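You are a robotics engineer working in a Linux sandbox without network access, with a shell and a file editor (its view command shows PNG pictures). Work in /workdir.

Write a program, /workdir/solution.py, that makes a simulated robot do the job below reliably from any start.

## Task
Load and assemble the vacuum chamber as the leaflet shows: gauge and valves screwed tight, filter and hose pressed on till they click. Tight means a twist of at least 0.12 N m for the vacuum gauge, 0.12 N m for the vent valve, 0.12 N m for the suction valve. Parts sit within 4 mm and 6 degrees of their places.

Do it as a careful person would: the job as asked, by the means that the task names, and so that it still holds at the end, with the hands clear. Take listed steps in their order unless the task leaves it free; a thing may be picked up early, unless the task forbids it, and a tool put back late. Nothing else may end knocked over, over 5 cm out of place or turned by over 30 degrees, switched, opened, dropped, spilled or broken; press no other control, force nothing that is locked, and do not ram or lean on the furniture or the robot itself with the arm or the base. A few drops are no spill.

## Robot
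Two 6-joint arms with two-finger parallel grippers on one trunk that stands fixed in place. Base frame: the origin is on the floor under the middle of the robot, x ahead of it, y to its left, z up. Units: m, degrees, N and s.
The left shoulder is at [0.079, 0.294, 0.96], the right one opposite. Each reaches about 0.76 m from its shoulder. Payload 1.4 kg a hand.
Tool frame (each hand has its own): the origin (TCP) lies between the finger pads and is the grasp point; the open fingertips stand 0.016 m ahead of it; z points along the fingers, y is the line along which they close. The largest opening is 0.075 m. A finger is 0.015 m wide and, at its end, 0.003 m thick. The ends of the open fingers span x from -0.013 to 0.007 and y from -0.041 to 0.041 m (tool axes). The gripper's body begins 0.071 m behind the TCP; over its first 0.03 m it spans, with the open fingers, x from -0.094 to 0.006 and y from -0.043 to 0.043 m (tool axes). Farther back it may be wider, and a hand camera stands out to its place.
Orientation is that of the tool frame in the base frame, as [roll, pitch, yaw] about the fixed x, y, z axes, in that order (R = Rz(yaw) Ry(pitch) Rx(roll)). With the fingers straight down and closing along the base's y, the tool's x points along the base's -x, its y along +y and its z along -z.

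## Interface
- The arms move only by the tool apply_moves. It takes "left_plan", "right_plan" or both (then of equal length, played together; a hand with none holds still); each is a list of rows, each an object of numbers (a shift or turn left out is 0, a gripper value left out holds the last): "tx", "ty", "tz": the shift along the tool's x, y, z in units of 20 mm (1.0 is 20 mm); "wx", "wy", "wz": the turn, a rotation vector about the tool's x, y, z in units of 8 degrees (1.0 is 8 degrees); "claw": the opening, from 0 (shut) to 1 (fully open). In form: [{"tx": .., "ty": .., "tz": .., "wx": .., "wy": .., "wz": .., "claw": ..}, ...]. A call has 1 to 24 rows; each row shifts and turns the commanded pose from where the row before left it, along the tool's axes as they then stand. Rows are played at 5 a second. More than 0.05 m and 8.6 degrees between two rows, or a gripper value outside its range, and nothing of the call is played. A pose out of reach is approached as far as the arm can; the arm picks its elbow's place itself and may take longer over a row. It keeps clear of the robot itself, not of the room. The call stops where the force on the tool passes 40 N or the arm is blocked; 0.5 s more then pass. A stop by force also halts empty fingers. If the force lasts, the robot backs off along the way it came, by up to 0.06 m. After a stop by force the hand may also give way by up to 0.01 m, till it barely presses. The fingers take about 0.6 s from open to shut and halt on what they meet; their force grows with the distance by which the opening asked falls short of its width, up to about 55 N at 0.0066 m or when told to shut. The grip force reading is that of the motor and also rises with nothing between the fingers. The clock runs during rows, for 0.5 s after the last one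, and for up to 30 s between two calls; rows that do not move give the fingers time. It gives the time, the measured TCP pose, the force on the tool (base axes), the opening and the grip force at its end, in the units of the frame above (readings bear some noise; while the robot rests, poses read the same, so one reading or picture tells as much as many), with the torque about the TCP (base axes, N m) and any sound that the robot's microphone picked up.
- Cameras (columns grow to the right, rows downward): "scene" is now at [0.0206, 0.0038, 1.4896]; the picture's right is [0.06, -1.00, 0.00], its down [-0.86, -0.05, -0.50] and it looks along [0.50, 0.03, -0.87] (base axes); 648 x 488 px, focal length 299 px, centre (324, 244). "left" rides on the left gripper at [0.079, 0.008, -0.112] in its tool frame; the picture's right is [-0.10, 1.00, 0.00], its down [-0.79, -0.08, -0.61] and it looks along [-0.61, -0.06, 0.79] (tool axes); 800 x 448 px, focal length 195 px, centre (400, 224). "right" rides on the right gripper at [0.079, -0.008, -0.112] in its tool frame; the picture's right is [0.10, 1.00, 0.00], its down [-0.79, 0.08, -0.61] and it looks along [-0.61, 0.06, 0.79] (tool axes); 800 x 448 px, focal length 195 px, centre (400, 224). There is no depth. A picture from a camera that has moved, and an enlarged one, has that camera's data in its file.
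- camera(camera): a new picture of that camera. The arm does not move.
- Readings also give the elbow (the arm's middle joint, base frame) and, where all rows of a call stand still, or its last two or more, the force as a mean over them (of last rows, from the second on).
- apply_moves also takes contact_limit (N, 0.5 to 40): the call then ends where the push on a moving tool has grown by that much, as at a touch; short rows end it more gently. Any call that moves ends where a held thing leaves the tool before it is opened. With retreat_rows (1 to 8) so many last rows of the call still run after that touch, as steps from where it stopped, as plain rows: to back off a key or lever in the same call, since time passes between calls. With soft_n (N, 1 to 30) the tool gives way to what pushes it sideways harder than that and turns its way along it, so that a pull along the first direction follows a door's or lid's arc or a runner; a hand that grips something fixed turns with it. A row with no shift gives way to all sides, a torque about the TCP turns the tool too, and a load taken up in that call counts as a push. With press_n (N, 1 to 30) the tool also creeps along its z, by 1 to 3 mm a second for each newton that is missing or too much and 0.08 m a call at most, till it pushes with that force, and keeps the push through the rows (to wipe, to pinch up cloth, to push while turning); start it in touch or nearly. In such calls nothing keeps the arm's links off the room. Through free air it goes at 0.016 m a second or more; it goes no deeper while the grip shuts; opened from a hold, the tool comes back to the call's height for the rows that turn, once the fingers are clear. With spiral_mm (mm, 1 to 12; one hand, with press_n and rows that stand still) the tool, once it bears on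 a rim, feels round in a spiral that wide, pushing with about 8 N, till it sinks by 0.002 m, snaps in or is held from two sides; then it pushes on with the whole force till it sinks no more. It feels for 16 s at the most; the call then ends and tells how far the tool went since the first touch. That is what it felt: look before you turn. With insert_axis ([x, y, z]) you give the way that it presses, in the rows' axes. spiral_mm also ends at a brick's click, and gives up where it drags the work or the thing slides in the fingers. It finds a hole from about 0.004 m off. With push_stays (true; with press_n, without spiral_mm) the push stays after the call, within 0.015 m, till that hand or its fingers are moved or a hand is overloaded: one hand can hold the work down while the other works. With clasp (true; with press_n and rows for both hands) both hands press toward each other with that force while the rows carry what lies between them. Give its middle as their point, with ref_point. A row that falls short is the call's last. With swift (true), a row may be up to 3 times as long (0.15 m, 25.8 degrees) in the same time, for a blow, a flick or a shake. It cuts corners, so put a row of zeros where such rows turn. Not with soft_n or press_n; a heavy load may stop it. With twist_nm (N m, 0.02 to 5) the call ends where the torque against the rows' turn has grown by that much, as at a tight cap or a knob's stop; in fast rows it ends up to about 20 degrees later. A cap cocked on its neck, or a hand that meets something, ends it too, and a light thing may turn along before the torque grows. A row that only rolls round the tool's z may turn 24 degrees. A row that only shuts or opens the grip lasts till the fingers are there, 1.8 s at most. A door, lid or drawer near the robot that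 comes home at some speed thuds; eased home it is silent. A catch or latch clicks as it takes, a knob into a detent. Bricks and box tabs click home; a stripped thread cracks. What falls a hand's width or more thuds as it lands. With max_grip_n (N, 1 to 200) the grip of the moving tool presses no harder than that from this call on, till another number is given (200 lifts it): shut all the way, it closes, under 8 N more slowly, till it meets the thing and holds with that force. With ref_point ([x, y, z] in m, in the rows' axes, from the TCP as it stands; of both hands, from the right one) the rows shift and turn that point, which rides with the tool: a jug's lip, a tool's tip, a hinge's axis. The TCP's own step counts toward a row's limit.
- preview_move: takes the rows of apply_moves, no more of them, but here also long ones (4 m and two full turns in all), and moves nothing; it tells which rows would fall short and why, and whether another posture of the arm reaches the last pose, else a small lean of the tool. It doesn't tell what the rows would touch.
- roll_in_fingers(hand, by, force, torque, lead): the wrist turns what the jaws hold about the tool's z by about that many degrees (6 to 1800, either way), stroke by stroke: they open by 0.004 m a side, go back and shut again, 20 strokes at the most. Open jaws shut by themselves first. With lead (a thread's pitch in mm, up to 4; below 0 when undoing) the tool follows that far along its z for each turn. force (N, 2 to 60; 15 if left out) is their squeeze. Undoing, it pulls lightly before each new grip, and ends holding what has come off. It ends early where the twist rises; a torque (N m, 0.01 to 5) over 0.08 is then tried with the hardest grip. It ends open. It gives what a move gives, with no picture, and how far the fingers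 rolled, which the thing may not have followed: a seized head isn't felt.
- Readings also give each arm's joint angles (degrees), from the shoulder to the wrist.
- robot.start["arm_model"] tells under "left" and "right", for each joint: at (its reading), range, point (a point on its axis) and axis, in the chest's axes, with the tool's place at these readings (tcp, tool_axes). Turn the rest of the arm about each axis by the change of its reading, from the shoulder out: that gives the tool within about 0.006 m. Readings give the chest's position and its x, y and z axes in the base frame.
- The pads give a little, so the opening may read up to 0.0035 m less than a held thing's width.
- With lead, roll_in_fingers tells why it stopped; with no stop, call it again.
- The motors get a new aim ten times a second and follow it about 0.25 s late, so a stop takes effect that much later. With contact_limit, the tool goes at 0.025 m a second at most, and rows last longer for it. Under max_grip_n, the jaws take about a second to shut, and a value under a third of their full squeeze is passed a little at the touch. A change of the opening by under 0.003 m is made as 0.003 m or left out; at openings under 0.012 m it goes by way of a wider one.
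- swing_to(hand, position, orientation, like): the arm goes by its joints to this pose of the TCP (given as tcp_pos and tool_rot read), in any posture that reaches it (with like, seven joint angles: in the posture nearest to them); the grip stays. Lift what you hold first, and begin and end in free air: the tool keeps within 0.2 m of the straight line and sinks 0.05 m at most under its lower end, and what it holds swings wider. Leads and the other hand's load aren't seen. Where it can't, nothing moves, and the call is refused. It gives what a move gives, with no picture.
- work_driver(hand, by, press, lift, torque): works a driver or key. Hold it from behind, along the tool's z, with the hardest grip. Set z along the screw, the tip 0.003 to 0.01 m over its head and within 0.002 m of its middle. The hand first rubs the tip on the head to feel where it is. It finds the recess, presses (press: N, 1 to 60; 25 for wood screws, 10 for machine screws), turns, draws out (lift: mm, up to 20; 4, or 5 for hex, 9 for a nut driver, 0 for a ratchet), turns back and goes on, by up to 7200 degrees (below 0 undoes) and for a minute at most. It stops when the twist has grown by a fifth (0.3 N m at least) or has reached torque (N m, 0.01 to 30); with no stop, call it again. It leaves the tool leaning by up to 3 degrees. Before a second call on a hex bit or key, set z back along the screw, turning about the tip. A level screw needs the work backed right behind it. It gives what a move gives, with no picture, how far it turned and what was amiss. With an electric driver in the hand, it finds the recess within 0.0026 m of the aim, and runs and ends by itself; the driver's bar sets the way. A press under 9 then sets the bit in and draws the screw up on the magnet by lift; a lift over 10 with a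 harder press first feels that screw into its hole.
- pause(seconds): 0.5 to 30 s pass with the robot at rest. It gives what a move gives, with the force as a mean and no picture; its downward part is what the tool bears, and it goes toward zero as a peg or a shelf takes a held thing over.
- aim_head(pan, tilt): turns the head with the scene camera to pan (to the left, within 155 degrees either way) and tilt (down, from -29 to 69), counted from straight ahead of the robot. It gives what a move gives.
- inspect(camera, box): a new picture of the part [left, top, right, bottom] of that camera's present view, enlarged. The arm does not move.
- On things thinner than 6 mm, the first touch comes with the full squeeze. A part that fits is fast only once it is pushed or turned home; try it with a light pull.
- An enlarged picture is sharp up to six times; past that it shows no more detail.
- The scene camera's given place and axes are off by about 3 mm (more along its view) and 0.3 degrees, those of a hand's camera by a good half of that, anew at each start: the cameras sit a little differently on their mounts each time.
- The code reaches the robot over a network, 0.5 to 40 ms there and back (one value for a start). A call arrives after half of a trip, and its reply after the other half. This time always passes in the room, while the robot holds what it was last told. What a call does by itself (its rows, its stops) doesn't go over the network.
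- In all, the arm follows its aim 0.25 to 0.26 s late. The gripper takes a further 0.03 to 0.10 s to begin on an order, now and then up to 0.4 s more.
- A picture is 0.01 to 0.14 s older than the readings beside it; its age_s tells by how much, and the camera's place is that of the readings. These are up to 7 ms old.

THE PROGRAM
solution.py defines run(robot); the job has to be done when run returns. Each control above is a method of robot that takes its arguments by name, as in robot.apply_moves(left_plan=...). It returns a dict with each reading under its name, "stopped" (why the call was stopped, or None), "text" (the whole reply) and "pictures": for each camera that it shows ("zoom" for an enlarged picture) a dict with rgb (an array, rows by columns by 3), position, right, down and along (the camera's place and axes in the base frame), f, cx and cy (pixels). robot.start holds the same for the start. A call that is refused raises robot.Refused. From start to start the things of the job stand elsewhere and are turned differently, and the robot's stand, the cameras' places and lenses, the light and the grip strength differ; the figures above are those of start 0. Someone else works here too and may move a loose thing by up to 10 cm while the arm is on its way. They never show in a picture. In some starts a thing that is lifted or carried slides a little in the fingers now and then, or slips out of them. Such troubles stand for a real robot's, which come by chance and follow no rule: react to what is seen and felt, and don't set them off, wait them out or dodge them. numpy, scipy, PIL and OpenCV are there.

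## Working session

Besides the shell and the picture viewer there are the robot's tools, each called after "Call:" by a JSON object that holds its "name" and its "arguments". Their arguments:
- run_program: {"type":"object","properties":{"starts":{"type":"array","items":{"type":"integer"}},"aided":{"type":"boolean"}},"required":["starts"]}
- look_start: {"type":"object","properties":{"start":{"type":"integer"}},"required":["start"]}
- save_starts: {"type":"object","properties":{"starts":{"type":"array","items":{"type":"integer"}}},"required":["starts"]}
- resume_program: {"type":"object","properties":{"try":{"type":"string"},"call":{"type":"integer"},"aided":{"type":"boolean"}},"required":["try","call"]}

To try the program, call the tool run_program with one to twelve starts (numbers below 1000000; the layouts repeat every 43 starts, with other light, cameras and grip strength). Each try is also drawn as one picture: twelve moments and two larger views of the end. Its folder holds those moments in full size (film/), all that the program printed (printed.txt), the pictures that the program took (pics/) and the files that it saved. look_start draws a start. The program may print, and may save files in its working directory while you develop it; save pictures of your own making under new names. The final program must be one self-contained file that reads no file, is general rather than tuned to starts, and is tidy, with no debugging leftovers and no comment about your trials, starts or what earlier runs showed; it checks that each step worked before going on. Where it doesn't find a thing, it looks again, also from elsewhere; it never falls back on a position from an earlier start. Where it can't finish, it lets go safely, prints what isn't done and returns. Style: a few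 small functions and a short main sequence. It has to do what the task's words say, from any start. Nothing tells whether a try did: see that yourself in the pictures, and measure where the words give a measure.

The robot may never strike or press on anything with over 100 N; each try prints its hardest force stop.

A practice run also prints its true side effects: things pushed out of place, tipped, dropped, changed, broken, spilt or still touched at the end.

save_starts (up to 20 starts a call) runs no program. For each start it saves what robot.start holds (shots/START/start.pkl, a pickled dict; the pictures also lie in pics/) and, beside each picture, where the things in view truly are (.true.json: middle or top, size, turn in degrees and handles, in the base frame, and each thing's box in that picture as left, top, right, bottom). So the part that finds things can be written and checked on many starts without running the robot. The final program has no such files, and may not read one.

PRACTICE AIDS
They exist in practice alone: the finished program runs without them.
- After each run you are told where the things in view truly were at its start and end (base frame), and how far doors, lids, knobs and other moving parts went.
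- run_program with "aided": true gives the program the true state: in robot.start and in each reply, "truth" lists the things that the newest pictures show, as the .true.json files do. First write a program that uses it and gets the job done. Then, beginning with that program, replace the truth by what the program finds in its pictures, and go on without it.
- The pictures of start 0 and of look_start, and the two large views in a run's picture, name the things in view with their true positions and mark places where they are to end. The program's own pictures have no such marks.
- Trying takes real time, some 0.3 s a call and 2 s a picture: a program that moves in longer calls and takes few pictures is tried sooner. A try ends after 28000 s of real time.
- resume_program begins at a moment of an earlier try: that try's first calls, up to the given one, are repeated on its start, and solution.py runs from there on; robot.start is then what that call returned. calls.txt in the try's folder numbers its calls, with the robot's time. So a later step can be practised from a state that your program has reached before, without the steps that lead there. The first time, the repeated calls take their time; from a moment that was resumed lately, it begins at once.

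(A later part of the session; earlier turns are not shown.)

```bash
cd /workdir && cat src/g_plan.py
```

```text
# ---------------------------------------------------------------- the workplace, and ways through it

HOVER = 0.04
PARKED = np.array([65, 0, 100, 65, 90, 0.0])


class Bench:
    """The robot, and what it knows of its workplace."""

    def __init__(self, robot):
        self.robot, self.hose, self.spots, self.area, self.misses = robot, Cloud([]), [], None, []
        self.arms = [Arm(robot, hand) for hand in SIDE]
        self.parts = {part.name: part for part in kit()}
        self.table = Body(frame(p=TABLE * UP), [box('grey', (150, 1000), (-900, 900), (-100, 0))])
        self.trunk = Body(np.eye(4), [box('grey', (-300, 171), (-425, 425), (850, 900)), box('black', (-100, 50), (-60, 60), (900, 1500))])

    def known(self, *without):
        return [part for part in self.parts.values() if part.T is not None and part not in without]

    def obstacles(self, *without):
        return [body for body in (self.trunk, self.table, self.hose, *self.known()) if body not in without]

    def blockers(self, *without):
        return [*self.known(*without), *(body for arm in self.arms for body in arm.bodies())]

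    def chamber(self):
        """The pot and what has been put in and on it."""
        return [part for part in self.known() if part.base or part.name == 'pot']


def clearance(points, radii, obstacles, least=0.04):
    """The least gap between these balls and the obstacles, if it is under least."""
    radii = np.broadcast_to(radii, len(points))
    for body in obstacles:
        away = points - body.middle
        near = np.einsum('ij,ij->i', away, away) < (body.radius + least + radii) ** 2
        if near.any():
            least = min(least, (body.distance(points[near]) - radii[near]).min())
    return least


def arm_balls(arm, q, T, opening):
    """Balls that stand for the forearm, the wrist and the hand; the fingertips may come nearer to things than the rest."""
    joints, points = chain(arm.hand, q)[1], gripper(round(opening * 1000))[1]
    links = np.vstack([np.linspace(joints[2], joints[3], 7), np.linspace(joints[3], joints[4], 3)])
    radii = np.interp(points[:, 2], [-0.1, -0.04, 0.01], [0.008, 0.003, -0.002])
    return np.vstack([links, carry(T, points)]), np.r_[np.full(len(links), LINK_RADIUS), radii]


def strain(arm, T, height=0.03):
    """How near the arm comes to its limits at the pose T and that high over it; infinite if it can't get there."""
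    if T[2, 2] > -0.3 or T[2, 0] < -0.8 or abs(T[2, 1]) > 0.3 or joint_room(q := arm.posture(T)) < 3:
        return np.inf
    over = arm.posture(shifted(T, height * UP))
    room = min(joint_room(q), joint_room(over))
    return np.inf if room < 3 or q[2] < 31 else max(0, 1 - room / 15) + max(0, 0.7 - over[2] / 60) + (angle(T[:3, 2], -UP) / 70) ** 2 + 2 * abs(T[2, 1])


def crowding(arm, T, opening, obstacles):
    """How near the arm comes to things at the pose T; infinite if it would touch them. A grasp that has been taken is judged mildly."""
    q = arm.posture(T)
    free = 0 if q is None else clearance(*arm_balls(arm, q, T, opening), obstacles, 0.008)
    return np.inf if free < (0.0005 if arm.load else 0.0025) else 1 - free / 0.008


class Grasp:
    """A way to hold a part: the tool's pose in the part's frame, and how wide the fingers come and go."""

    def __init__(self, arm, part, pose, width, opening, cost):
        self.arm, self.part, self.pose, self.width, self.opening, self.cost = arm, part, pose, width, opening, cost


def pinches(part):
    """Poses of the tool in the part's frame, each with the width that it pinches and a cost; across its ends comes last."""
    level = bearing(part.T[2, :3]) if abs(part.axis[2]) < 0.98 else 0
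    for spin in range(0, 360, 15):
        around = spun(np.eye(4), level + spin)
        for pitch, (k, (out, height, width)) in product(LEVEL if part.level else ANY_PITCH, enumerate(part.holds)):
            yield around @ tool_down([0, out / 1000, height / 1000], 0, pitch), width, 0.2 * k
        for roll in () if part.level else (90, -90):
            yield spun(around @ tool_down(part.pivot[2] * UP, 0, 90), roll), 2000 * part.pivot[2], 0.5


def grasps(bench, part):
    """The ways to take a part as it lies, the best first; those that a hand is close to already are preferred."""
    found, obstacles = [], bench.obstacles(part)
    lowest = part.hull[:, 2].min()
    resting = shifted(part.T, UP * (TABLE - lowest if lowest < TABLE + 0.005 else 0))
    for (deep, width, worse), arm in product(pinches(part), bench.arms):
        T = resting @ deep
        effort = worse + strain(arm, T) + 0.5 * (not hovers(arm, T)) + missed_before(bench, T) if T[2, 2] < -0.55 else np.inf
        for back, extra in product((0, 4, 7, 9, 10.5, 12), (24, 13, 7)) if effort < np.inf else ():
            pose, opening = deep @ at(0, 0, -back), min(width + extra, 75) / 1000
            if carry(resting @ pose, FINGERTIP)[:, 2].min() < TABLE + 0.0007 or part.pinched(pose, width):
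                continue
            cost = effort + back / 10 + 8 / extra + crowding(arm, resting @ pose, opening, obstacles)
            if cost < np.inf and clearance(*arm_balls(arm, arm.posture(T), part.T @ pose, opening), [part]) > 0.002:
                found.append(Grasp(arm, part, pose, width / 1000, opening, cost))
                break
    return sorted(found, key=lambda grasp: grasp.cost)


def snatches(bench, part, point):
    """Rough grasps that get this point, on the part or on its hose, between the fingertips; the best first."""
    found, obstacles = [], bench.obstacles(part, bench.hose)
    for yaw, pitch, roll, arm in product(range(0, 360, 10), range(-40, 51, 10), (0, 11, -11), bench.arms):
        T = tool_down(point, yaw, pitch) @ frame(turn([1, 0, 0], roll))
        T = shifted(T, T[:3, 2] * (TABLE + 0.001 + abs(roll) / 4000 - carry(T, FINGERTIP)[:, 2].min()) / T[2, 2])
        if (cost := strain(arm, T) + abs(pitch) / 60) < np.inf and crowding(arm, T, 0.032, obstacles) < np.inf:
            opening = next((o for o in (0.032, 0.042, 0.054, 0.068) if crowding(arm, T, o, [part, bench.hose]) < 0.5), None)
            if opening and (cost := cost + 40 * opening + crowding(arm, T, opening, obstacles) + missed_before(bench, T)) < np.inf:
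                found.append(Grasp(arm, part, inv(part.T) @ T, opening - 0.009, opening, cost))
    return sorted(found, key=lambda grasp: grasp.cost)[:40]


def missed_before(bench, T):
    return sum(length(T[:3, 3] - miss[:3, 3]) < 0.02 and abs(T[:3, 1] @ miss[:3, 1]) > 0.9 for miss in bench.misses)


def hovers(arm, T):
    """Whether the tool is over the pose T."""
    return gap(arm.tool, T)[1] < 16 and length(flat(arm.tool[:3, 3] - T[:3, 3])) < 0.035


def best_move(bench, options, goals):
    """The grasp and the goal (one of these poses of the part, each with a cost) that go best together, or None."""
    best, least, goals = None, np.inf, sorted(goals, key=lambda pair: pair[1])
    ups = np.reshape([goal[2, :3] for goal, _ in goals], (-1, 3))
    for grasp in options:
        obstacles, leans = bench.obstacles(grasp.part), ups @ grasp.pose[:3, :3]
        for k in np.flatnonzero((np.abs(leans[:, 1]) < 0.2) & (leans[:, 2] < -0.3)):
            goal, cost = goals[k][0], grasp.cost + goals[k][1]
            if cost < least and (cost := cost + strain(grasp.arm, goal @ grasp.pose, grasp.part.hover[0])) < least:
                cost += crowding(grasp.arm, goal @ grasp.pose, grasp.width + 0.009, obstacles)
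                best, least = ((grasp, goal), cost) if cost < least else (best, least)
    return best


def free_spots(bench, part, near):
    """Spots on the bench with room for the part, each with a cost that grows with its distance from a point."""
    spots = []
    for spot in [flat(part.p) + TABLE * UP] * part.level + list(bench.spots):
        room = clearance(carry(frame(p=spot), part.skin), 0, bench.obstacles(part, bench.table), 0.06)
        if room > (0.006 if part.level else 0.03) and all(length(spot - other) > 0.05 for other, _ in spots):
            spots.append((spot, 30 * (0.06 - room) + 3 * length(spot - near)))
    return spots


def stopovers(bench, part, goals):
    """Poses on the bench, each with a cost, from which a part is easier to bring to one of the goals."""
    obstacles, (_, height, width), poses = bench.obstacles(part), part.holds[0], []

    def effort(arm, point, yaw, pitch):
        T = tool_down(point, yaw, pitch)
        return min(20, (cost := strain(arm, T)) + (cost < np.inf and crowding(arm, T, (width + 15) / 1000, obstacles)))

    last = {(arm, pitch): min(effort(arm, goals[0][0][:3, 3] + height / 1000 * UP, yaw, pitch) for yaw in range(0, 360, 15))
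            for arm in bench.arms for pitch in (25, -50)}
    for spot, cost in free_spots(bench, part, goals[0][0][:3, 3]):
        standing = min(last[arm, 25] + effort(arm, spot + height / 1000 * UP, bearing(spot - shoulder(arm.hand)), 25) for arm in bench.arms)
        for spin in range(0, 360, 15):
            T = frame(turn(UP, spin), spot)
            poses.append((T, cost + standing + (min(gap(T, goal)[1] for goal, _ in goals) / 40 if len(goals) < 3 else 0)))
        for yaw in () if part.level else range(0, 360, 20):
            lying = min(last[arm, -50] + effort(arm, spot + 0.016 * UP, yaw, 40) + abs(wrap(yaw - bearing(spot - shoulder(arm.hand)))) / 90 for arm in bench.arms)
            for tilt, spin in product((part.rests[0], 105), (75, 90, 105, 255, 270, 285) if part.spare else range(0, 360, 15)):
                poses.append((lying_at(part, spot, turn(UP, yaw + 180) @ turn([0, 1, 0], tilt) @ turn(UP, spin)), cost + lying + tilt / 10))
    return poses


def lying_at(part, spot, R):
    return frame(R, flat(spot - R @ part.pivot) + (TABLE + 0.002 - (part.corners @ R[2]).min()) * UP)


def by_stopover(bench, part, options, goals):
    """The best move to a stopover; if possible to one from which a goal is reached in one more."""
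    def without(T):
        """The poses unlike T; those that only stand or lie like it are made dearer."""
        return [(other, cost + 0.4 * (abs(other[2, 2] - T[2, 2]) < 0.5)) for other, cost in poses
                if length(other[:3, 3] - T[:3, 3]) > 0.04 or other[:3, 2] @ T[:3, 2] < 0.7 or (part.level and other[:3, 0] @ T[:3, 0] < 0.9)]

    poses, first, here = stopovers(bench, part, goals), None, part.T
    poses = without(here)
    for _ in range(7):
        if (move := best_move(bench, options[:60], poses)) is None:
            break
        first, T = first or move, move[1]
        settled = T[:3, :3] if T[2, 2] > 0.9 else turn(np.cross(UP, T[:3, 2]), part.rests[0] - angle(T[:3, 2], UP)) @ T[:3, :3]
        part.T = lying_at(part, carry(T, part.pivot), settled)
        onward, part.T = best_move(bench, [grasp for grasp in grasps(bench, part) if grasp.cost < 3.3], goals), here
        if onward:
            return move
        poses = without(T)
    return first


def best_stroke(bench, part, axis):
    """The arm that takes a fitting farthest clockwise round this point in one go, its tool's first pose, and the turn."""
    obstacles, (_, height, width), best = bench.obstacles(part), part.holds[0], (0, None, [])
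    for arm, pitch in product(bench.arms, range(0, 56, 5)):
        front, run = bearing(axis - shoulder(arm.hand)), []
        for yaw in range(130, -131, -5):
            T = tool_down(axis + height / 1000 * UP, front + yaw, pitch)
            free = joint_room(q := arm.posture(T)) > 5 and q[2] > 35 and crowding(arm, T, (width + 20) / 1000, obstacles) < 0.3
            run = run + [T] if free else []
            worth = min(5 * len(run), 185) - 1.5 * pitch + 90
            if len(run) > 6 and worth > best[0]:
                best = worth, arm, run
    if not best[1]:
        raise Trouble(f'no arm can turn the {part.name}')
    _, arm, run = best
    return arm, run[max(0, len(run) - 37) // 2], min(180, 5 * len(run) - 5)


def lifted(arm, T, height, lean):
    """A posture with the tool at that height, drawn in and leaning out (by no more than lean) as far as that needs."""
    outward = unit(flat(T[:3, 3] - shoulder(arm.hand)))
    for k in range(25):
        R = turn(np.cross(outward, UP), min(2.5 * k, lean)) @ T[:3, :3]
        q = arm.posture(frame(R, flat(T[:3, 3]) + height * UP - outward * k * (0.006 if lean < 90 else 0.002)))
        if joint_room(q) > 1.5:
            return q


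def route(arm, stations, lean):
    """Postures, a row apart, on the way through these; a load leans by no more than so many degrees."""
    path = []
    for a, b in zip(stations, stations[1:]):
        distance, degrees = gap(arm.pose(a), arm.pose(b))
        n = int(max(distance / 0.036, degrees / 7.5, np.abs(b - a).max() / 7.5)) + 1
        path += list(np.linspace(a, b, n + 1)[1:])
    for k, T in enumerate(map(arm.pose, path[:-1]) if lean < 90 else ()):
        if (over := angle(axis := (T @ arm.held)[:3, 2], UP) - lean) > 0:
            path[k] = arm.posture(frame(turn(np.cross(axis, UP), over) @ T[:3, :3], T[:3, 3]))
    return path if min(map(joint_room, path)) > min(0.5, joint_room(stations[0]) - 1) else None


def way_free(arm, q, opening, obstacles):
    T = arm.pose(q)
    points, radii = arm_balls(arm, q, T, opening)
    if arm.load:
        points, radii = np.vstack([points, carry(T @ arm.held, arm.load.skin)]), np.r_[radii, np.zeros(len(arm.load.skin))]
    return clearance(points, radii, obstacles)


def travel(bench, arm, goal, opening=None):
    """Takes the tool to the goal, over whatever stands in the way."""
    start, end = arm.posture(arm.tool), arm.posture(goal)
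    if start is None or joint_room(end) < 0.5:
        raise Trouble(f'a pose is out of the {arm.hand} arm\'s reach')
    obstacles, wide = bench.obstacles(arm.load), max(arm.width, opening or 0)
    ends = [(arm.pose(q)[:3, 3], way_free(arm, q, wide, obstacles)) for q in (start, end)]
    best, shortfall = None, np.inf
    leans, top = (5, 15, 28) if arm.load and arm.load.level else [90], max(p[2] for p, _ in ends)
    for lean, ahead, rise in product(leans, (0, 0.29), (None, 0, 0.03, 0.06, 0.09, 0.12, 0.16, 0.2)):
        over = [lifted(arm, shifted(T, [max(0, ahead - T[0, 3]), 0, 0]), top + rise, lean) for T in (arm.tool, goal) if rise is not None]
        path = None if any(q is None for q in over) else route(arm, [start, *over, end], lean)
        if path:
            needs = [min(0.03, *(free + 0.25 * length(arm.pose(q)[:3, 3] - p) - 0.004 for p, free in ends)) for q in path]
            lack = max(need - way_free(arm, q, wide, obstacles) for q, need in zip(path, needs))
            best, shortfall = (path, lack) if lack < shortfall else (best, shortfall)
        if shortfall <= 0:
            break
    if shortfall > 0.02:
        raise Trouble(f'the {arm.hand} arm finds no free way')
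    arm.lag = np.zeros(6)
    stopped = arm.play([chain(arm.hand, q)[0] for q in best + best[-1:] * 2], opening)
    if stopped:
        raise Trouble(f'the {arm.hand} arm was stopped: {stopped}')


def park(bench, *arms):
    for arm in arms or bench.arms:
        goal = arm.pose(PARKED * [SIDE[arm.hand], 1, 1, 1, 1, 1])
        if gap(arm.tool, goal)[0] > 0.03:
            travel(bench, arm, goal)
```

```bash
cd /workdir && cat src/h_find.py
```

```text
# ---------------------------------------------------------------- finding the parts

CELL = 0.002
CLEAR = 0.42
PERCHES = {'carrier': [6], 'first cup': [10], 'second cup': [10], 'gasket': [74.5], 'lid': [83], 'filter': [100, 150], 'coupler': [100, 150]}


def likeness(picture, pixels, colours):
    """For each of these colours, how much each of a grid of pixels looks like it (0 to 1)."""
    seen, maps = picture.inside(pixels, 1), picture.sample(pixels) - picture.cast
    grey = seen & (np.abs(maps[..., 1:]) < 0.12).all(-1)
    maps[..., 0] = np.clip(maps[..., 0] - np.median(maps[grey, 0] if grey.any() else maps[..., 0]), -0.65, 0.75)

    def like(colour):
        if colour == 'edge':
            return np.tanh(8 * np.hypot(*np.gradient(maps[..., 0])))
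        mean, width = np.float32(COLOURS[colour])
        return np.exp(-0.5 * (((maps - mean) / width) ** 2).sum(-1))
    return {colour: like(colour) * seen for colour in colours}


def square(middle, pitch, half):
    return middle + pitch * np.stack(np.meshgrid(*[np.arange(-half, half + 1)] * 2), -1)


def plan_view(picture, z, colour):
    """The points of a grid over the bench at that height, and how much each looks like this colour."""
    points = np.stack(np.meshgrid(np.arange(0.12, 0.86, CELL), np.arange(-0.64, 0.74, CELL), [z], indexing='ij'), -1)[:, :, 0]
    small = picture.reduced(picture.on_level(picture.size / 2, z), 1.6 / CELL)
    return points, likeness(small, small.project(points), [colour])[colour]


def unblocked(picture, points, blockers):
    """Which of these points are seen with none of the blockers on the line of sight."""
    rays = unit(points - picture.camera.p).reshape(-1, 3)
    return np.all([np.ones(len(rays), bool), *(body.hit(picture.camera.p, rays)[0] > 8 for body in blockers)], 0).reshape(points.shape[:-1])


def patches(picture, mark, floor, blockers):
    """Where the picture shows patches like this mark, the clearest first."""
    colour, height, inner, outer, _ = mark
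    points, like = plan_view(picture, floor + height / 1000, colour)
    n = int((outer + 12) / 1000 / CELL)
    r = np.hypot(*np.mgrid[-n:n + 1, -n:n + 1]) * CELL * 1000
    within, around = (r >= inner) & (r <= outer), (r > outer + 3) & (r < outer + 12)
    response = cv2.filter2D(like, -1, within / within.sum() - 0.5 * around / around.sum(), borderType=cv2.BORDER_CONSTANT)
    peaks = (response == ndimage.maximum_filter(response, min(n, 20) - 2)) & (response > 0.06)
    points = points[peaks][np.argsort(-response[peaks])]
    return points[unblocked(picture, points, blockers)]


def trace(picture, part, T, grid):
    """For each colour of the part, which pixels of the grid would show it."""
    colours = Body(T, part.solids).hit(picture.camera.p, picture.rays(grid.reshape(-1, 2)))[1].reshape(*grid.shape[:2], 3)
    return {c: np.float32((colours == COLOURS[c][0]).all(-1)) for c in part.colours}


def paint(picture, part, T, grid):
    """A quicker trace for parts without hollows."""
    labels, eye = np.full(grid.shape[:2], 99, np.uint8), carry(inv(T), picture.camera.p)
    for solid in part.solids if part.level else sorted(part.solids, key=lambda s: -length(s.corners.mean(0) - eye)):
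        cells = (picture.project(carry(T, solid.corners)) - grid[0, 0]) / (grid[1, 1] - grid[0, 0])
        cv2.fillConvexPoly(labels, cv2.convexHull(np.int32(cells * 16)), list(COLOURS).index(solid.colour), shift=4)
    return {c: np.float32(labels == list(COLOURS).index(c)) for c in part.colours}


def match(picture, part, centre, turns, reach):
    """The pose within reach of centre, in one of these orientations, in which the part's colours match best."""
    cell = part.radius / 24
    picture = picture.reduced(centre, 2 / cell)
    middle, pitch, slack = picture.project(centre), cell * picture.scale(centre), int(reach / cell)
    like, grid = likeness(picture, square(middle, pitch, 30 + slack), part.colours), square(middle, pitch, 30)
    best = -np.inf, None
    for R in turns:
        masks = (trace if len(turns) == 1 else paint)(picture, part, frame(R, centre - R @ part.pivot), grid)
        _, score, _, place = cv2.minMaxLoc(sum(cv2.matchTemplate(like[c] - 0.25, mask, cv2.TM_CCORR) for c, mask in masks.items()))
        if score > best[0]:
            best = score, frame(R, picture.on_level(middle + pitch * (np.array(place) - slack), centre[2]) - R @ part.pivot)
    return best[1]


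def colour_share(picture, part, blockers):
    """How well the part's colours are seen where they should be (0 to 1); small patches count nearly as much as large ones."""
    picture = picture.reduced(part.middle, 60 / part.radius)
    grid = square(picture.project(part.middle), part.radius / 30 * picture.scale(part.middle), 36)
    like, rays = likeness(picture, grid, part.colours), picture.rays(grid.reshape(-1, 2))
    shown = np.all([picture.inside(grid).ravel(), *(body.hit(picture.camera.p, rays)[0] > length(part.middle - picture.camera.p) for body in blockers)], 0)
    masks = {c: (mask > 0) & shown.reshape(mask.shape) for c, mask in trace(picture, part, part.T, grid).items()}
    shares = [(np.log(0.05 + like[c][mask].mean()), mask.sum() ** 0.3) for c, mask in masks.items() if mask.sum() > 12]
    return float(np.exp(sum(s * w for s, w in shares) / sum(w for _, w in shares))) if shares else 0.5 * (not masks)


def resting_turns(part, tilts):
    """The orientations in which a part may lie, at these tilts."""
    if part.level:
        return [turn(UP, spin) for spin in part.spins]
    return [turn(UP, yaw) @ turn([0, 1, 0], tilt) @ turn(UP, spin)
            for tilt in tilts for yaw in (range(0, 360, 15) if tilt % 180 else [0]) for spin in part.spins[::6]]


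def spin_to_fit(picture, part, blockers=(), within=180):
    """Turns a part about its axis to where its edges agree best with the picture."""
    start, small = part.T, picture.reduced(part.middle, 60 / part.radius)

    def score(spin):
        part.T = spun(start, spin)
        return Outline(small, part, blockers).agreement()
    spins = wrap(np.array(part.spins), len(part.spins) * part.spins.step)
    part.T = spun(start, max(spins[np.abs(spins) <= within], key=score))


def put_down(picture, part, floor, supports):
    """Slides a part along the line of sight to the lowest place over the floor where it is clear of the supports."""
    sight = part.middle - picture.camera.p
    part.T = shifted(part.T, sight / sight[2] * (floor - (part.p[2] if part.level else part.hull[:, 2].min())))
    while not part.level and clearance(carry(part.T, part.skin), 0, supports, 0) < -0.003:
        part.T = shifted(part.T, sight / sight[2] * 0.002)


def doubt_of(part, sideways=5, height=3):
    return spread(0.5 if part.level else 12, 12 if len(part.spins) > 1 or not part.level else 0, sideways, height)


def settle(picture, part, blockers, reach, within=180):
    """Fits a part that is no more than reach (mm) off to the picture; tells how well it fits (0 to 1)."""
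    fit([picture], [part], {part: doubt_of(part, max(reach, 5))}, blockers, (reach, reach / 2))
    if part.holds and len(part.spins) > 1 and within:
        spin_to_fit(picture, part, blockers, within)
    fit([picture], [part], {part: doubt_of(part, 3, 2)}, blockers, (2, 1, 0.5) if picture.scale(part.middle) > 3000 else (2, 1))
    return (agreement(picture, part, blockers) * colour_share(picture, part, blockers)) ** 0.5


def try_at(picture, part, point, reach, floor, blockers, tilts):
    """Seeks a part, however it is turned, near this point; tells how well it fits."""
    centre = flat(point) + (floor + part.pivot[2]) * UP if part.level else picture.on_level(picture.project(point), floor + 0.014)
    turns = resting_turns(part, tilts)
    part.T = match(picture, part, centre, turns, reach) if part.colours else frame(turns[0], centre - part.pivot)
    return settle(picture, part, blockers, max(3, 60 * part.radius)) if colour_share(picture, part, blockers) > 0.15 else 0.0


def overlap(picture, part, other):
    """Whether a sighting of a part is only the other part seen again."""
    if part.level:
        sight = unit(part.middle - picture.camera.p)
        return length(np.cross(sight, other.middle - picture.camera.p)) < 0.5 * max(part.radius, other.radius)
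    return unblocked(picture, carry(part.T, part.skin), [other]).mean() < 0.35


def locate(picture, parts, others, floor=TABLE):
    """Seeks parts that lie at this height, apart from the others; the clearest sightings count first."""
    found = []
    for part in parts:
        for mark in part.marks:
            for point in patches(picture, mark, floor, others)[:4 if part.level else 10]:
                found.append((try_at(picture, part, point, mark[4] / 1000, floor, others, part.rests), part, part.T))
        part.T, part.score = None, 0
    for score, part, T in sorted(found, key=lambda sighting: -sighting[0]):
        if part.T is None and score > 0.25:
            part.T, part.score = T, score
            if any(overlap(picture, part, other) for other in others + parts if other is not part and other.T is not None):
                part.T, part.score = None, 0


def scan(robot, name, camera=None):
    """A sharp picture of the bench, put together from enlarged pieces of a camera's view."""
    wide = Picture.of(robot.camera(camera=name)['pictures'][name])
    wide.camera = camera or wide.camera
    size, rgb = wide.size // 4, cv2.resize(wide.rgb, None, fx=4, fy=4, interpolation=cv2.INTER_LINEAR)
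    pixels = wide.project([(x, y, TABLE) for x in np.arange(0.18, 0.75, 0.04) for y in np.arange(-0.56, 0.66, 0.04)])
    for left, top in (np.unique(pixels[wide.inside(pixels)] // size, axis=0) * size).astype(int).tolist():
        right, bottom = (size + (left, top)).tolist()
        piece = robot.inspect(camera=name, box=[left, top, right, bottom])['pictures']['zoom']['rgb']
        window = rgb[4 * top:4 * bottom, 4 * left:4 * right]
        window[:] = cv2.convertScaleAbs(cv2.resize(piece, window.shape[1::-1]), alpha=np.median(window) / max(np.median(piece), 1))
    bottom = int(np.clip(pixels[:, 1].max() + 30, 30, wide.size[1]))
    return Picture(rgb[:4 * bottom], 4 * wide.f, 4 * wide.centre + 1.5, wide.camera)


def perches(part):
    """The heights in and on the chamber at which a part may have been left."""
    return [TABLE + height / 1000 for height in PERCHES.get(part.name, [100])]


def search(bench, picture, parts, heights=(TABLE,)):
    """Seeks these parts in a picture; each keeps its clearest sighting."""
    for floor, group in product(heights, [[part] for part in parts if part.level] + [[part for part in parts if not part.level]]):
        supports = [part for part in [bench.parts['holder'], *bench.chamber() * (floor > TABLE)] if part.T is not None and part not in group]
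        former = [(part.score, part.T) for part in group]
        locate(picture, group, bench.known(*supports, *group), floor)
        for part, (score, T) in zip(group, former):
            if part.score > max(score, CLEAR * (floor > TABLE)):
                put_down(picture, part, floor, supports)
            else:
                part.score, part.T = score, T


def follow_chamber(bench, picture):
    """Finds the chamber again, with all that is in and on it."""
    chamber = bench.chamber()
    guide = bench.parts['gasket' if bench.parts['gasket'].base else 'pot']
    keyed = [part for part in chamber if part.level and len(part.spins) > 1][-1:]
    before, score = guide.T, guide.score
    locate(picture, [guide], [], before[2, 3])
    shift = np.zeros(3) if guide.T is None else flat(guide.p - before[:3, 3])
    guide.T, guide.score = before, score
    for part in chamber if length(shift) > 0.005 else ():
        part.T = shifted(part.T, shift)
    for part in keyed if length(shift) > 0.015 else ():
        before = part.T
        spin_to_fit(picture, part, chamber, 60)
        for other in chamber:
            other.T = other.T if other is part else part.T @ inv(before) @ other.T


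def find_hose(bench, picture):
    """Notes where the hose runs, apart from its end at the coupler."""
    points, like = plan_view(picture, TABLE + 0.008, 'blue')
    blue = like > 0.3
    points = points[ndimage.binary_opening(blue, np.ones((2, 2))) & ~ndimage.binary_dilation(ndimage.binary_opening(blue, np.ones((9, 9))), iterations=5)]
    points = points[unblocked(picture, points, [part for part in bench.known() if 'blue' in part.colours or part.name == 'leaflet'])]
    for part in bench.known():
        if 'blue' in part.colours and not part.level:
            points = points[np.linalg.norm(points - part.middle, axis=1) > 0.04]
    bench.hose = Cloud(points)


def front_of(picture, pot):
    """The bearing of the pot's label, if that is toward the robot, else of the robot."""
    bearings = bearing(picture.camera.p - pot.p) + np.arange(-76, 77, 2)
    wall = np.array([[pot.p + 0.08 * heading(b) + z * UP for b in bearings] for z in np.arange(0.012, 0.08, 0.004)])
    yellow = bearings[(likeness(picture, picture.project(wall), ['brass'])['brass'] > 0.3).sum(0) > 1]
    return yellow.mean() if len(yellow) > 15 and abs(wrap(yellow.mean() - 180)) < 45 else 180


def find_room(bench, picture):
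    """Notes bare spots on the bench, among the things."""
    points, like = plan_view(picture, TABLE, 'edge')
    bare = ndimage.maximum_filter(ndimage.uniform_filter(like, 4), 31) < 0.45
    places = [part.middle[:2] for part in bench.known() if part.score > CLEAR or part.level] + ([] if bench.area is None else list(bench.area.points))
    if len(places) < 4:
        raise Trouble('the parts are not seen')
    bench.area, spots = Delaunay(places), points[::18, ::18][bare[::18, ::18]]
    bench.spots = spots[(bench.area.find_simplex(spots[:, None, :2] + ring_points(0.02, 0, 4)[:, :2]) >= 0).all(1)]


def survey(bench):
    """Finds everything anew with the head's camera."""
    with suppress(Trouble):
        park(bench)
    picture, pot = scan(bench.robot, 'scene'), bench.parts['pot']
    if pot.T is not None:
        follow_chamber(bench, picture)
    for part in bench.known(*bench.chamber()):
        part.T, part.score = None, 0
    search(bench, picture, [part for part in bench.parts.values() if part.T is None and part.base is None])
    for part in bench.parts.values():
        if part.holds and not part.base and part.score < CLEAR:
            search(bench, picture, [part], perches(part))
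    if bench.chamber() == [pot]:
        pot.T = frame(turn(UP, front_of(picture, pot) + 90), pot.p)
    find_hose(bench, picture)
    find_room(bench, picture)
    return picture


def look_from(bench, arm, x, y):
    """A sharp picture of the bench from the camera of a hand, taken over this place."""
    park(bench, *(other for other in bench.arms if other is not arm))
    travel(bench, arm, tool_down([x, y * SIDE[arm.hand], TABLE + 0.23], 0, 20 + 150 * max(0, x - 0.45)))
    return scan(bench.robot, arm.hand, Body(arm.tool @ arm.eye))


def look_for(bench, part):
    """Seeks a part that has not been seen clearly, from nearer and from other sides, on the bench and on the chamber."""
    for (x, y), arm in product(((0.58, 0.2), (0.42, 0.42), (0.36, 0.12)), bench.arms):
        if part.score > CLEAR or part.base:
            break
        with suppress(Trouble):
            search(bench, look_from(bench, arm, x, y), [part], [TABLE, *perches(part)])
    if part.T is None:
        raise Trouble(f'the {part.name} is nowhere to be seen')
    part.score = max(part.score, CLEAR + 0.01)


def wrist_guess(arm, picture, parts, blockers):
    """Offsets of the wrist's joints that bring the parts' outlines near to the picture's edges."""
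    outlines = [Outline(picture, part, blockers) for part in parts]
    points, normals, contrast = [np.vstack(x)[::3] for x in zip(*((o.points(), o.normals(), unit(o.contrast)) for o in outlines))]
    coarse = picture.reduced(points.mean(0), picture.scale(points.mean(0)) / 3)

    def score(offsets):
        arm.set_errors(np.r_[0, 0, 0, offsets, np.zeros(9)])
        picture.camera.T = arm.tool @ arm.eye
        pixels = coarse.project(points)[None]
        return np.tanh(3 * ((coarse.sample(pixels + 0.6 * normals) - coarse.sample(pixels - 0.6 * normals))[0] * contrast).sum(1)).sum()
    score(max(product(np.arange(-6, 6.1, 1.2), repeat=3), key=score))


def calibrate(bench, arm):
    """Learns the arm's errors from how its camera sees the large parts."""
    parts, sightings, side = [part for part in bench.known() if part.level and (part.holds or part.name == 'pot')], [], -SIDE[arm.hand]

    def misfit(errors):
        arm.set_errors(errors * ERROR_SPREAD)
        misses = [errors]
        for q, read, points, seen in sightings:
            local = carry(inv(arm.corrected(q, read) @ arm.eye), points)
            misses.append(np.cross(local, unit(seen)).ravel() / 0.001 * (6 / len(points)) ** 0.5)
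        return np.concatenate(misses)

    for x, y, yaw, pitch in ((0.42, 0.14, 25, 15), (0.42, 0.1, 95, 5), (0.45, 0.08, 35, 40), (0.42, 0.16, -50, 5)):
        travel(bench, arm, tool_down([x, -side * y, TABLE + 0.18], side * yaw, pitch))
        picture, hand = arm.look(), arm.bodies()[:1]
        if not sightings:
            wrist_guess(arm, picture, parts, [*hand, *parts])
        fit([picture], parts, {picture.camera: spread(1, 1, 5, 5)}, arm.bodies()[:1], (10, 5, 2.5))
        outlines = [o for o in (Outline(picture, part, [*hand, *parts]) for part in parts) if o.agreement() > 0.4]
        if len(outlines) > 1:
            points = np.vstack([o.points()[::8] for o in outlines])
            sightings.append((arm.q, arm.read, points, carry(inv(picture.camera.T), points)))
            misfit(least_squares(misfit, arm.errors / ERROR_SPREAD, diff_step=1e-3, x_scale=1.0).x)
    if len(sightings) < 2:
        raise Trouble(f'the {arm.hand} camera does not see the parts')
    park(bench, arm)
```

```bash
cd /workdir && cat src/i_job.py
```

```text
# ---------------------------------------------------------------- taking and placing

SLIDES = [frame(turn([0, 1, 0], tilt), (x, 0, z)) for tilt, (x, z) in
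          product((0, 14, -14, 28, -28), ((0, 0), (0, 0.008), (0.008, 0), (-0.008, 0)))]


def inspect_part(bench, arm, part):
    """Measures a loose part with the hand's camera."""
    picture = arm.look(part.middle + (part.hull - part.middle) * (1 + 0.02 / part.radius))
    blockers, before, middle = bench.blockers(part), part.T, part.middle
    score, T = settle(picture, part, blockers, 8, 10 if part.level else 180), part.T
    for tilts in (part.rests, PROPPED * (not part.level)):
        if tilts and score < (0.45 if part.level else 0.65 if tilts is part.rests else 0.5):
            anew = try_at(picture, part, middle, 0.03, before[2, 3] if part.level else middle[2] - 0.014, blockers, tilts)
            score, T = (anew, part.T) if anew > score else (score, T)
    part.T, part.score = T if score > 0.33 else before, score
    if score <= 0.33:
        raise Trouble(f'the {part.name} is not where it was')
    part.sharp = agreement(picture, part, blockers)


def fit_load(picture, part, T, blockers):
    """Fits a part in the hand to the picture, from the pose T on; gives how well its edges agree, and its pose."""
    part.T, keyed = T, len(part.spins) > 1
    fit([picture], [part], {part: spread(6, 8 * keyed, 4, 4)}, blockers, (8, 4, 2))
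    if keyed and not part.level:
        spin_to_fit(picture, part, blockers, 45)
    fit([picture], [part], {part: spread(3, 5 * keyed, 2, 2)}, blockers, (2, 1, 0.5))
    return agreement(picture, part, blockers), part.T


def inspect_load(bench, arm):
    """Measures how the part lies in the fingers; if it fits worse than before, it may have slid."""
    part, best = arm.load, (0, None)
    part.T = arm.tool @ arm.held
    picture, blockers = arm.look(part.middle + (part.hull - part.middle) * (1 + 0.006 / part.radius)), bench.blockers(part)
    for k, slide in enumerate(SLIDES):
        sharp, T = fit_load(picture, part, arm.tool @ slide @ arm.held, blockers)
        best = (sharp, T) if sharp > best[0] * 1.08 else best
        if best[0] > max(0.85 * part.sharp, 0.35):
            break
    part.sharp, part.T = best if best[0] > 0.3 else (0, arm.tool @ arm.held)
    if not part.sharp:
        raise Trouble(f'the {part.name} has slid in the fingers')
    arm.held = inv(arm.tool) @ part.T


def inspect_chamber(bench, arm, base, doubt=0.004):
    """Measures the chamber, and most closely this part of it."""
    chamber, keyed = bench.chamber(), len(base.spins) > 1
    picture, blockers = arm.look(np.vstack([part.hull for part in chamber])), bench.blockers()
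    shift, missed = best_shift(picture, chamber, blockers, (TABLE - bench.parts['pot'].p[2]) * (doubt > 0.003) / 2 * UP, doubt)
    if missed > 0.7:
        raise Trouble(f'the {base.name} is not where it was')
    for part in chamber:
        part.T = shifted(part.T, shift)
    fit([picture], [base], {base: spread(0, 700 * doubt * keyed, 0.7, 0.4)}, blockers, (3, 1.5, 0.8) if keyed else (1, 0.7))


def hover_over(grasp):
    """The tool's pose over a grasp, with the fingertips clear of the part."""
    T = grasp.part.T @ grasp.pose
    return shifted(T, UP * np.clip(grasp.part.hull[:, 2].max() + 0.026 - T[2, 3], 0.025, 0.05))


def approach(bench, part, choose):
    """Brings a hand over the part, till the grasp that is chosen after a close look is the one that it hovers over."""
    for looks in range(5):
        if (move := choose(grasps(bench, part))) is None:
            raise OutOfReach(f'no hand can take the {part.name} toward its place')
        grasp, goal = move
        if looks and hovers(grasp.arm, part.T @ grasp.pose):
            return grasp, goal
        park(bench, *(arm for arm in bench.arms if arm is not grasp.arm))
        travel(bench, grasp.arm, grasp.arm.raised(hover_over(grasp), 0.015), grasp.opening)
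        inspect_part(bench, grasp.arm, part)
    raise Trouble(f'no grasp on the {part.name} holds up to a close look')


def pick(bench, grasp, lift=HOVER):
    arm, part = grasp.arm, grasp.part
    for _ in range(3):
        arm.creep(hover_over(grasp), 0.0015)
        before = part.T
        inspect_part(bench, arm, part)
        if len(part.spins) > 1 and not part.level:
            grasp.pose = spun(np.eye(4), bearing((inv(part.T) @ before)[:3, 0])) @ grasp.pose
        if gap(part.T, before)[0] < 0.003:
            break
    stopped = arm.line(part.T @ grasp.pose, 0.005, opening=grasp.opening, contact_limit=12)
    if not stopped or gap(arm.tool, part.T @ grasp.pose)[0] < 0.004:
        arm.grip(0, part.squeeze)
    if abs(arm.width - grasp.width + 0.002) > 0.005:
        bench.misses.append(part.T @ grasp.pose)
        raise Trouble(f'the fingers missed the {part.name}')
    arm.load, arm.held, part.origin = part, inv(arm.tool) @ part.T, part.T
    if arm.rise(lift) or arm.width < 0.005:
        raise Trouble(f'the {part.name} did not come up')
    inspect_load(bench, arm)


def let_go(arm, lift=HOVER):
    """Opens the fingers a little and takes them up and away."""
    if arm.load:
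        arm.load.T, arm.load = arm.tool @ arm.held, None
    arm.lag = np.zeros(6)
    arm.relax()
    arm.grip(arm.width + 0.012)
    arm.rise(lift)


def take_hold(bench, part):
    """Grips a part where it stands, as straight from above as can be; gives the arm."""
    def choose(options):
        return min(((grasp, None) for grasp in options), key=lambda move: move[0].cost + 5 * move[0].pose[2, 2], default=None)

    grasp, _ = approach(bench, part, choose)
    pick(bench, grasp, 0)
    return grasp.arm


def lay_down(bench, arm, goal):
    travel(bench, arm, arm.raised(goal @ inv(arm.held), 0.035))
    inspect_load(bench, arm)
    arm.creep(shifted(goal, 0.012 * UP) @ inv(arm.held), 0.002)
    arm.line(shifted(goal, -0.003 * UP) @ inv(arm.held), 0.003)
    part = arm.load
    let_go(arm)
    part.T = goal


def move_roughly(bench, grasp, goal, lift=HOVER):
    """Grips something without a close look, and takes it to the goal."""
    arm, part, down = grasp.arm, grasp.part, -0.002 * UP
    park(bench, *(other for other in bench.arms if other is not arm))
    travel(bench, arm, hover_over(grasp), grasp.opening)
    arm.creep(hover_over(grasp), 0.002)
    arm.line(shifted(part.T @ grasp.pose, down), 0.005, contact_limit=10)
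    arm.grip(0, 20)
    if arm.width < 0.003:
        bench.misses.append(part.T @ grasp.pose)
        raise Trouble(f'the fingers missed the {part.name}')
    arm.load, arm.held, part.origin = part, inv(arm.tool) @ part.T, part.T
    arm.rise(lift)
    travel(bench, arm, arm.raised(goal @ inv(arm.held), lift))
    arm.line(shifted(goal @ inv(arm.held), -down), 0.005, contact_limit=10)
    let_go(arm)


def shift_aside(bench, part):
    """Takes a small part that cannot be gripped well, if need be by its hose, to where it can."""
    here, hose = part.T, bench.hose.spaced(part.middle, 0.045, 0.25) if part.spare else []
    ends = [part.middle + share * part.pivot[2] * part.axis for share in (0, 0.7, -0.7)]
    options = next(filter(None, (snatches(bench, part, point) for point in [*ends, *hose])), [])
    goals = [(shifted(yawed(here, yaw), flat(spot - part.middle)), cost + abs(yaw) / 60)
             for spot, cost in free_spots(bench, part, part.middle) if length(spot - part.middle) > 0.06 for yaw in range(-90, 91, 30)]
    for _ in range(8):
        if (move := best_move(bench, options, goals)) is None:
            break
        part.T = move[1]
        onward, part.T = grasps(bench, part), here
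        if len(onward) > 10:
            return move_roughly(bench, *move)
        goals = [(goal, cost) for goal, cost in goals if length(goal[:3, 3] - move[1][:3, 3]) > 0.04]
    raise Trouble(f'no hand can get at the {part.name}')


def fetch(bench, part, goals):
    """Picks a part up, by way of other places if that is needed; gives the arm, and the goal that it can bring the part to."""
    def choose(options):
        return best_move(bench, options, goals) or by_stopover(bench, part, options, goals)

    for _ in range(4):
        grasp, _ = approach(bench, part, choose)
        pick(bench, grasp)
        arm = grasp.arm
        if (move := choose([Grasp(arm, part, inv(arm.held), arm.width, arm.width, 0)])) is None:
            raise Trouble(f'the {part.name} cannot be set down as it is held')
        if any(move[1] is goal for goal, _ in goals):
            return arm, move[1]
        lay_down(bench, arm, move[1])
    raise Trouble(f'the {part.name} comes no nearer to its place')


def line_up(bench, arm, base, offset):
    """Brings the part in the hand exactly over its place, at this offset from the base. A wide part first stays aside to clear the view."""
    part, top = arm.load, arm.raised(base.T @ offset @ inv(arm.held), arm.load.hover[0])
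    asides = [shifted(top, 0.05 * heading(bearing(-top[:3, 0]) + way)) for way in (0, 50, -50, 100, -100) if part.radius > 0.07]
    travel(bench, arm, next((T for T in asides if joint_room(arm.posture(T)) > 3 and crowding(arm, T, arm.width, bench.obstacles(part)) == 0), top))
    for k in range(5):
        inspect_load(bench, arm)
        inspect_chamber(bench, arm, base, 0.0015 if k else 0.004)
        place = base.T @ offset
        if k and length(flat(part.p - place[:3, 3])) < 0.0007 + 0.0002 * k and angle(part.axis, UP) < 1.5:
            return
        arm.creep(shifted(place, part.hover[1] * UP) @ inv(arm.held), 0.0008, arm.held[:3, 3])


def bring(bench, part, base, offsets):
    """Fetches a part and holds it over one of these places on the base, each with a cost; gives the arm and the place."""
    arm, goal = fetch(bench, part, [(base.T @ offset, cost) for offset, cost in offsets])
    offset = inv(base.T) @ goal
    line_up(bench, arm, base, offset)
    return arm, offset


def any_turn(offset):
    return [(spun(offset, spin), 0) for spin in range(0, 360, 10)]


def sits(bench, arm, part, base, offset, sideways=0.0035, height=0.003):
    """Whether the hand's camera sees a part, which has been let go, in its place."""
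    inspect_chamber(bench, arm, base)
    part.T = base.T @ offset
    picture, blockers = arm.look(part.hull), bench.blockers(part)
    for reaches in ((5, 2.5), (1.5, 0.8)):
        fit([picture], [part], {part: spread(3, 10 * (len(part.spins) > 1), 3, 3)}, blockers, reaches)
    if agreement(picture, part, blockers) < 0.25:
        raise Trouble(f'the {part.name} is not seen in its place')
    miss = inv(base.T @ offset) @ part.T
    if length(miss[:2, 3]) > sideways or miss[2, 3] > height or angle(miss[:3, 2], UP) > 3:
        return False
    part.T = base.T @ offset @ frame(turn(UP, bearing(miss[:3, 0])), flat(carry(miss, 1.5 * part.pivot[2] * UP)))
    return True


def seat(bench, part, base, offsets):
    """Sets a part into one of these places on the base."""
    for _ in range(3):
        arm, offset = bring(bench, part, base, offsets)
        arm.line(shifted(base.T @ offset, -0.002 * UP) @ inv(arm.held), 0.004)
        let_go(arm, max(part.hover[0] - 0.02, HOVER))
        if sits(bench, arm, part, base, offset):
            part.base = base
            return
    raise Trouble(f'the {part.name} does not sit right')
```

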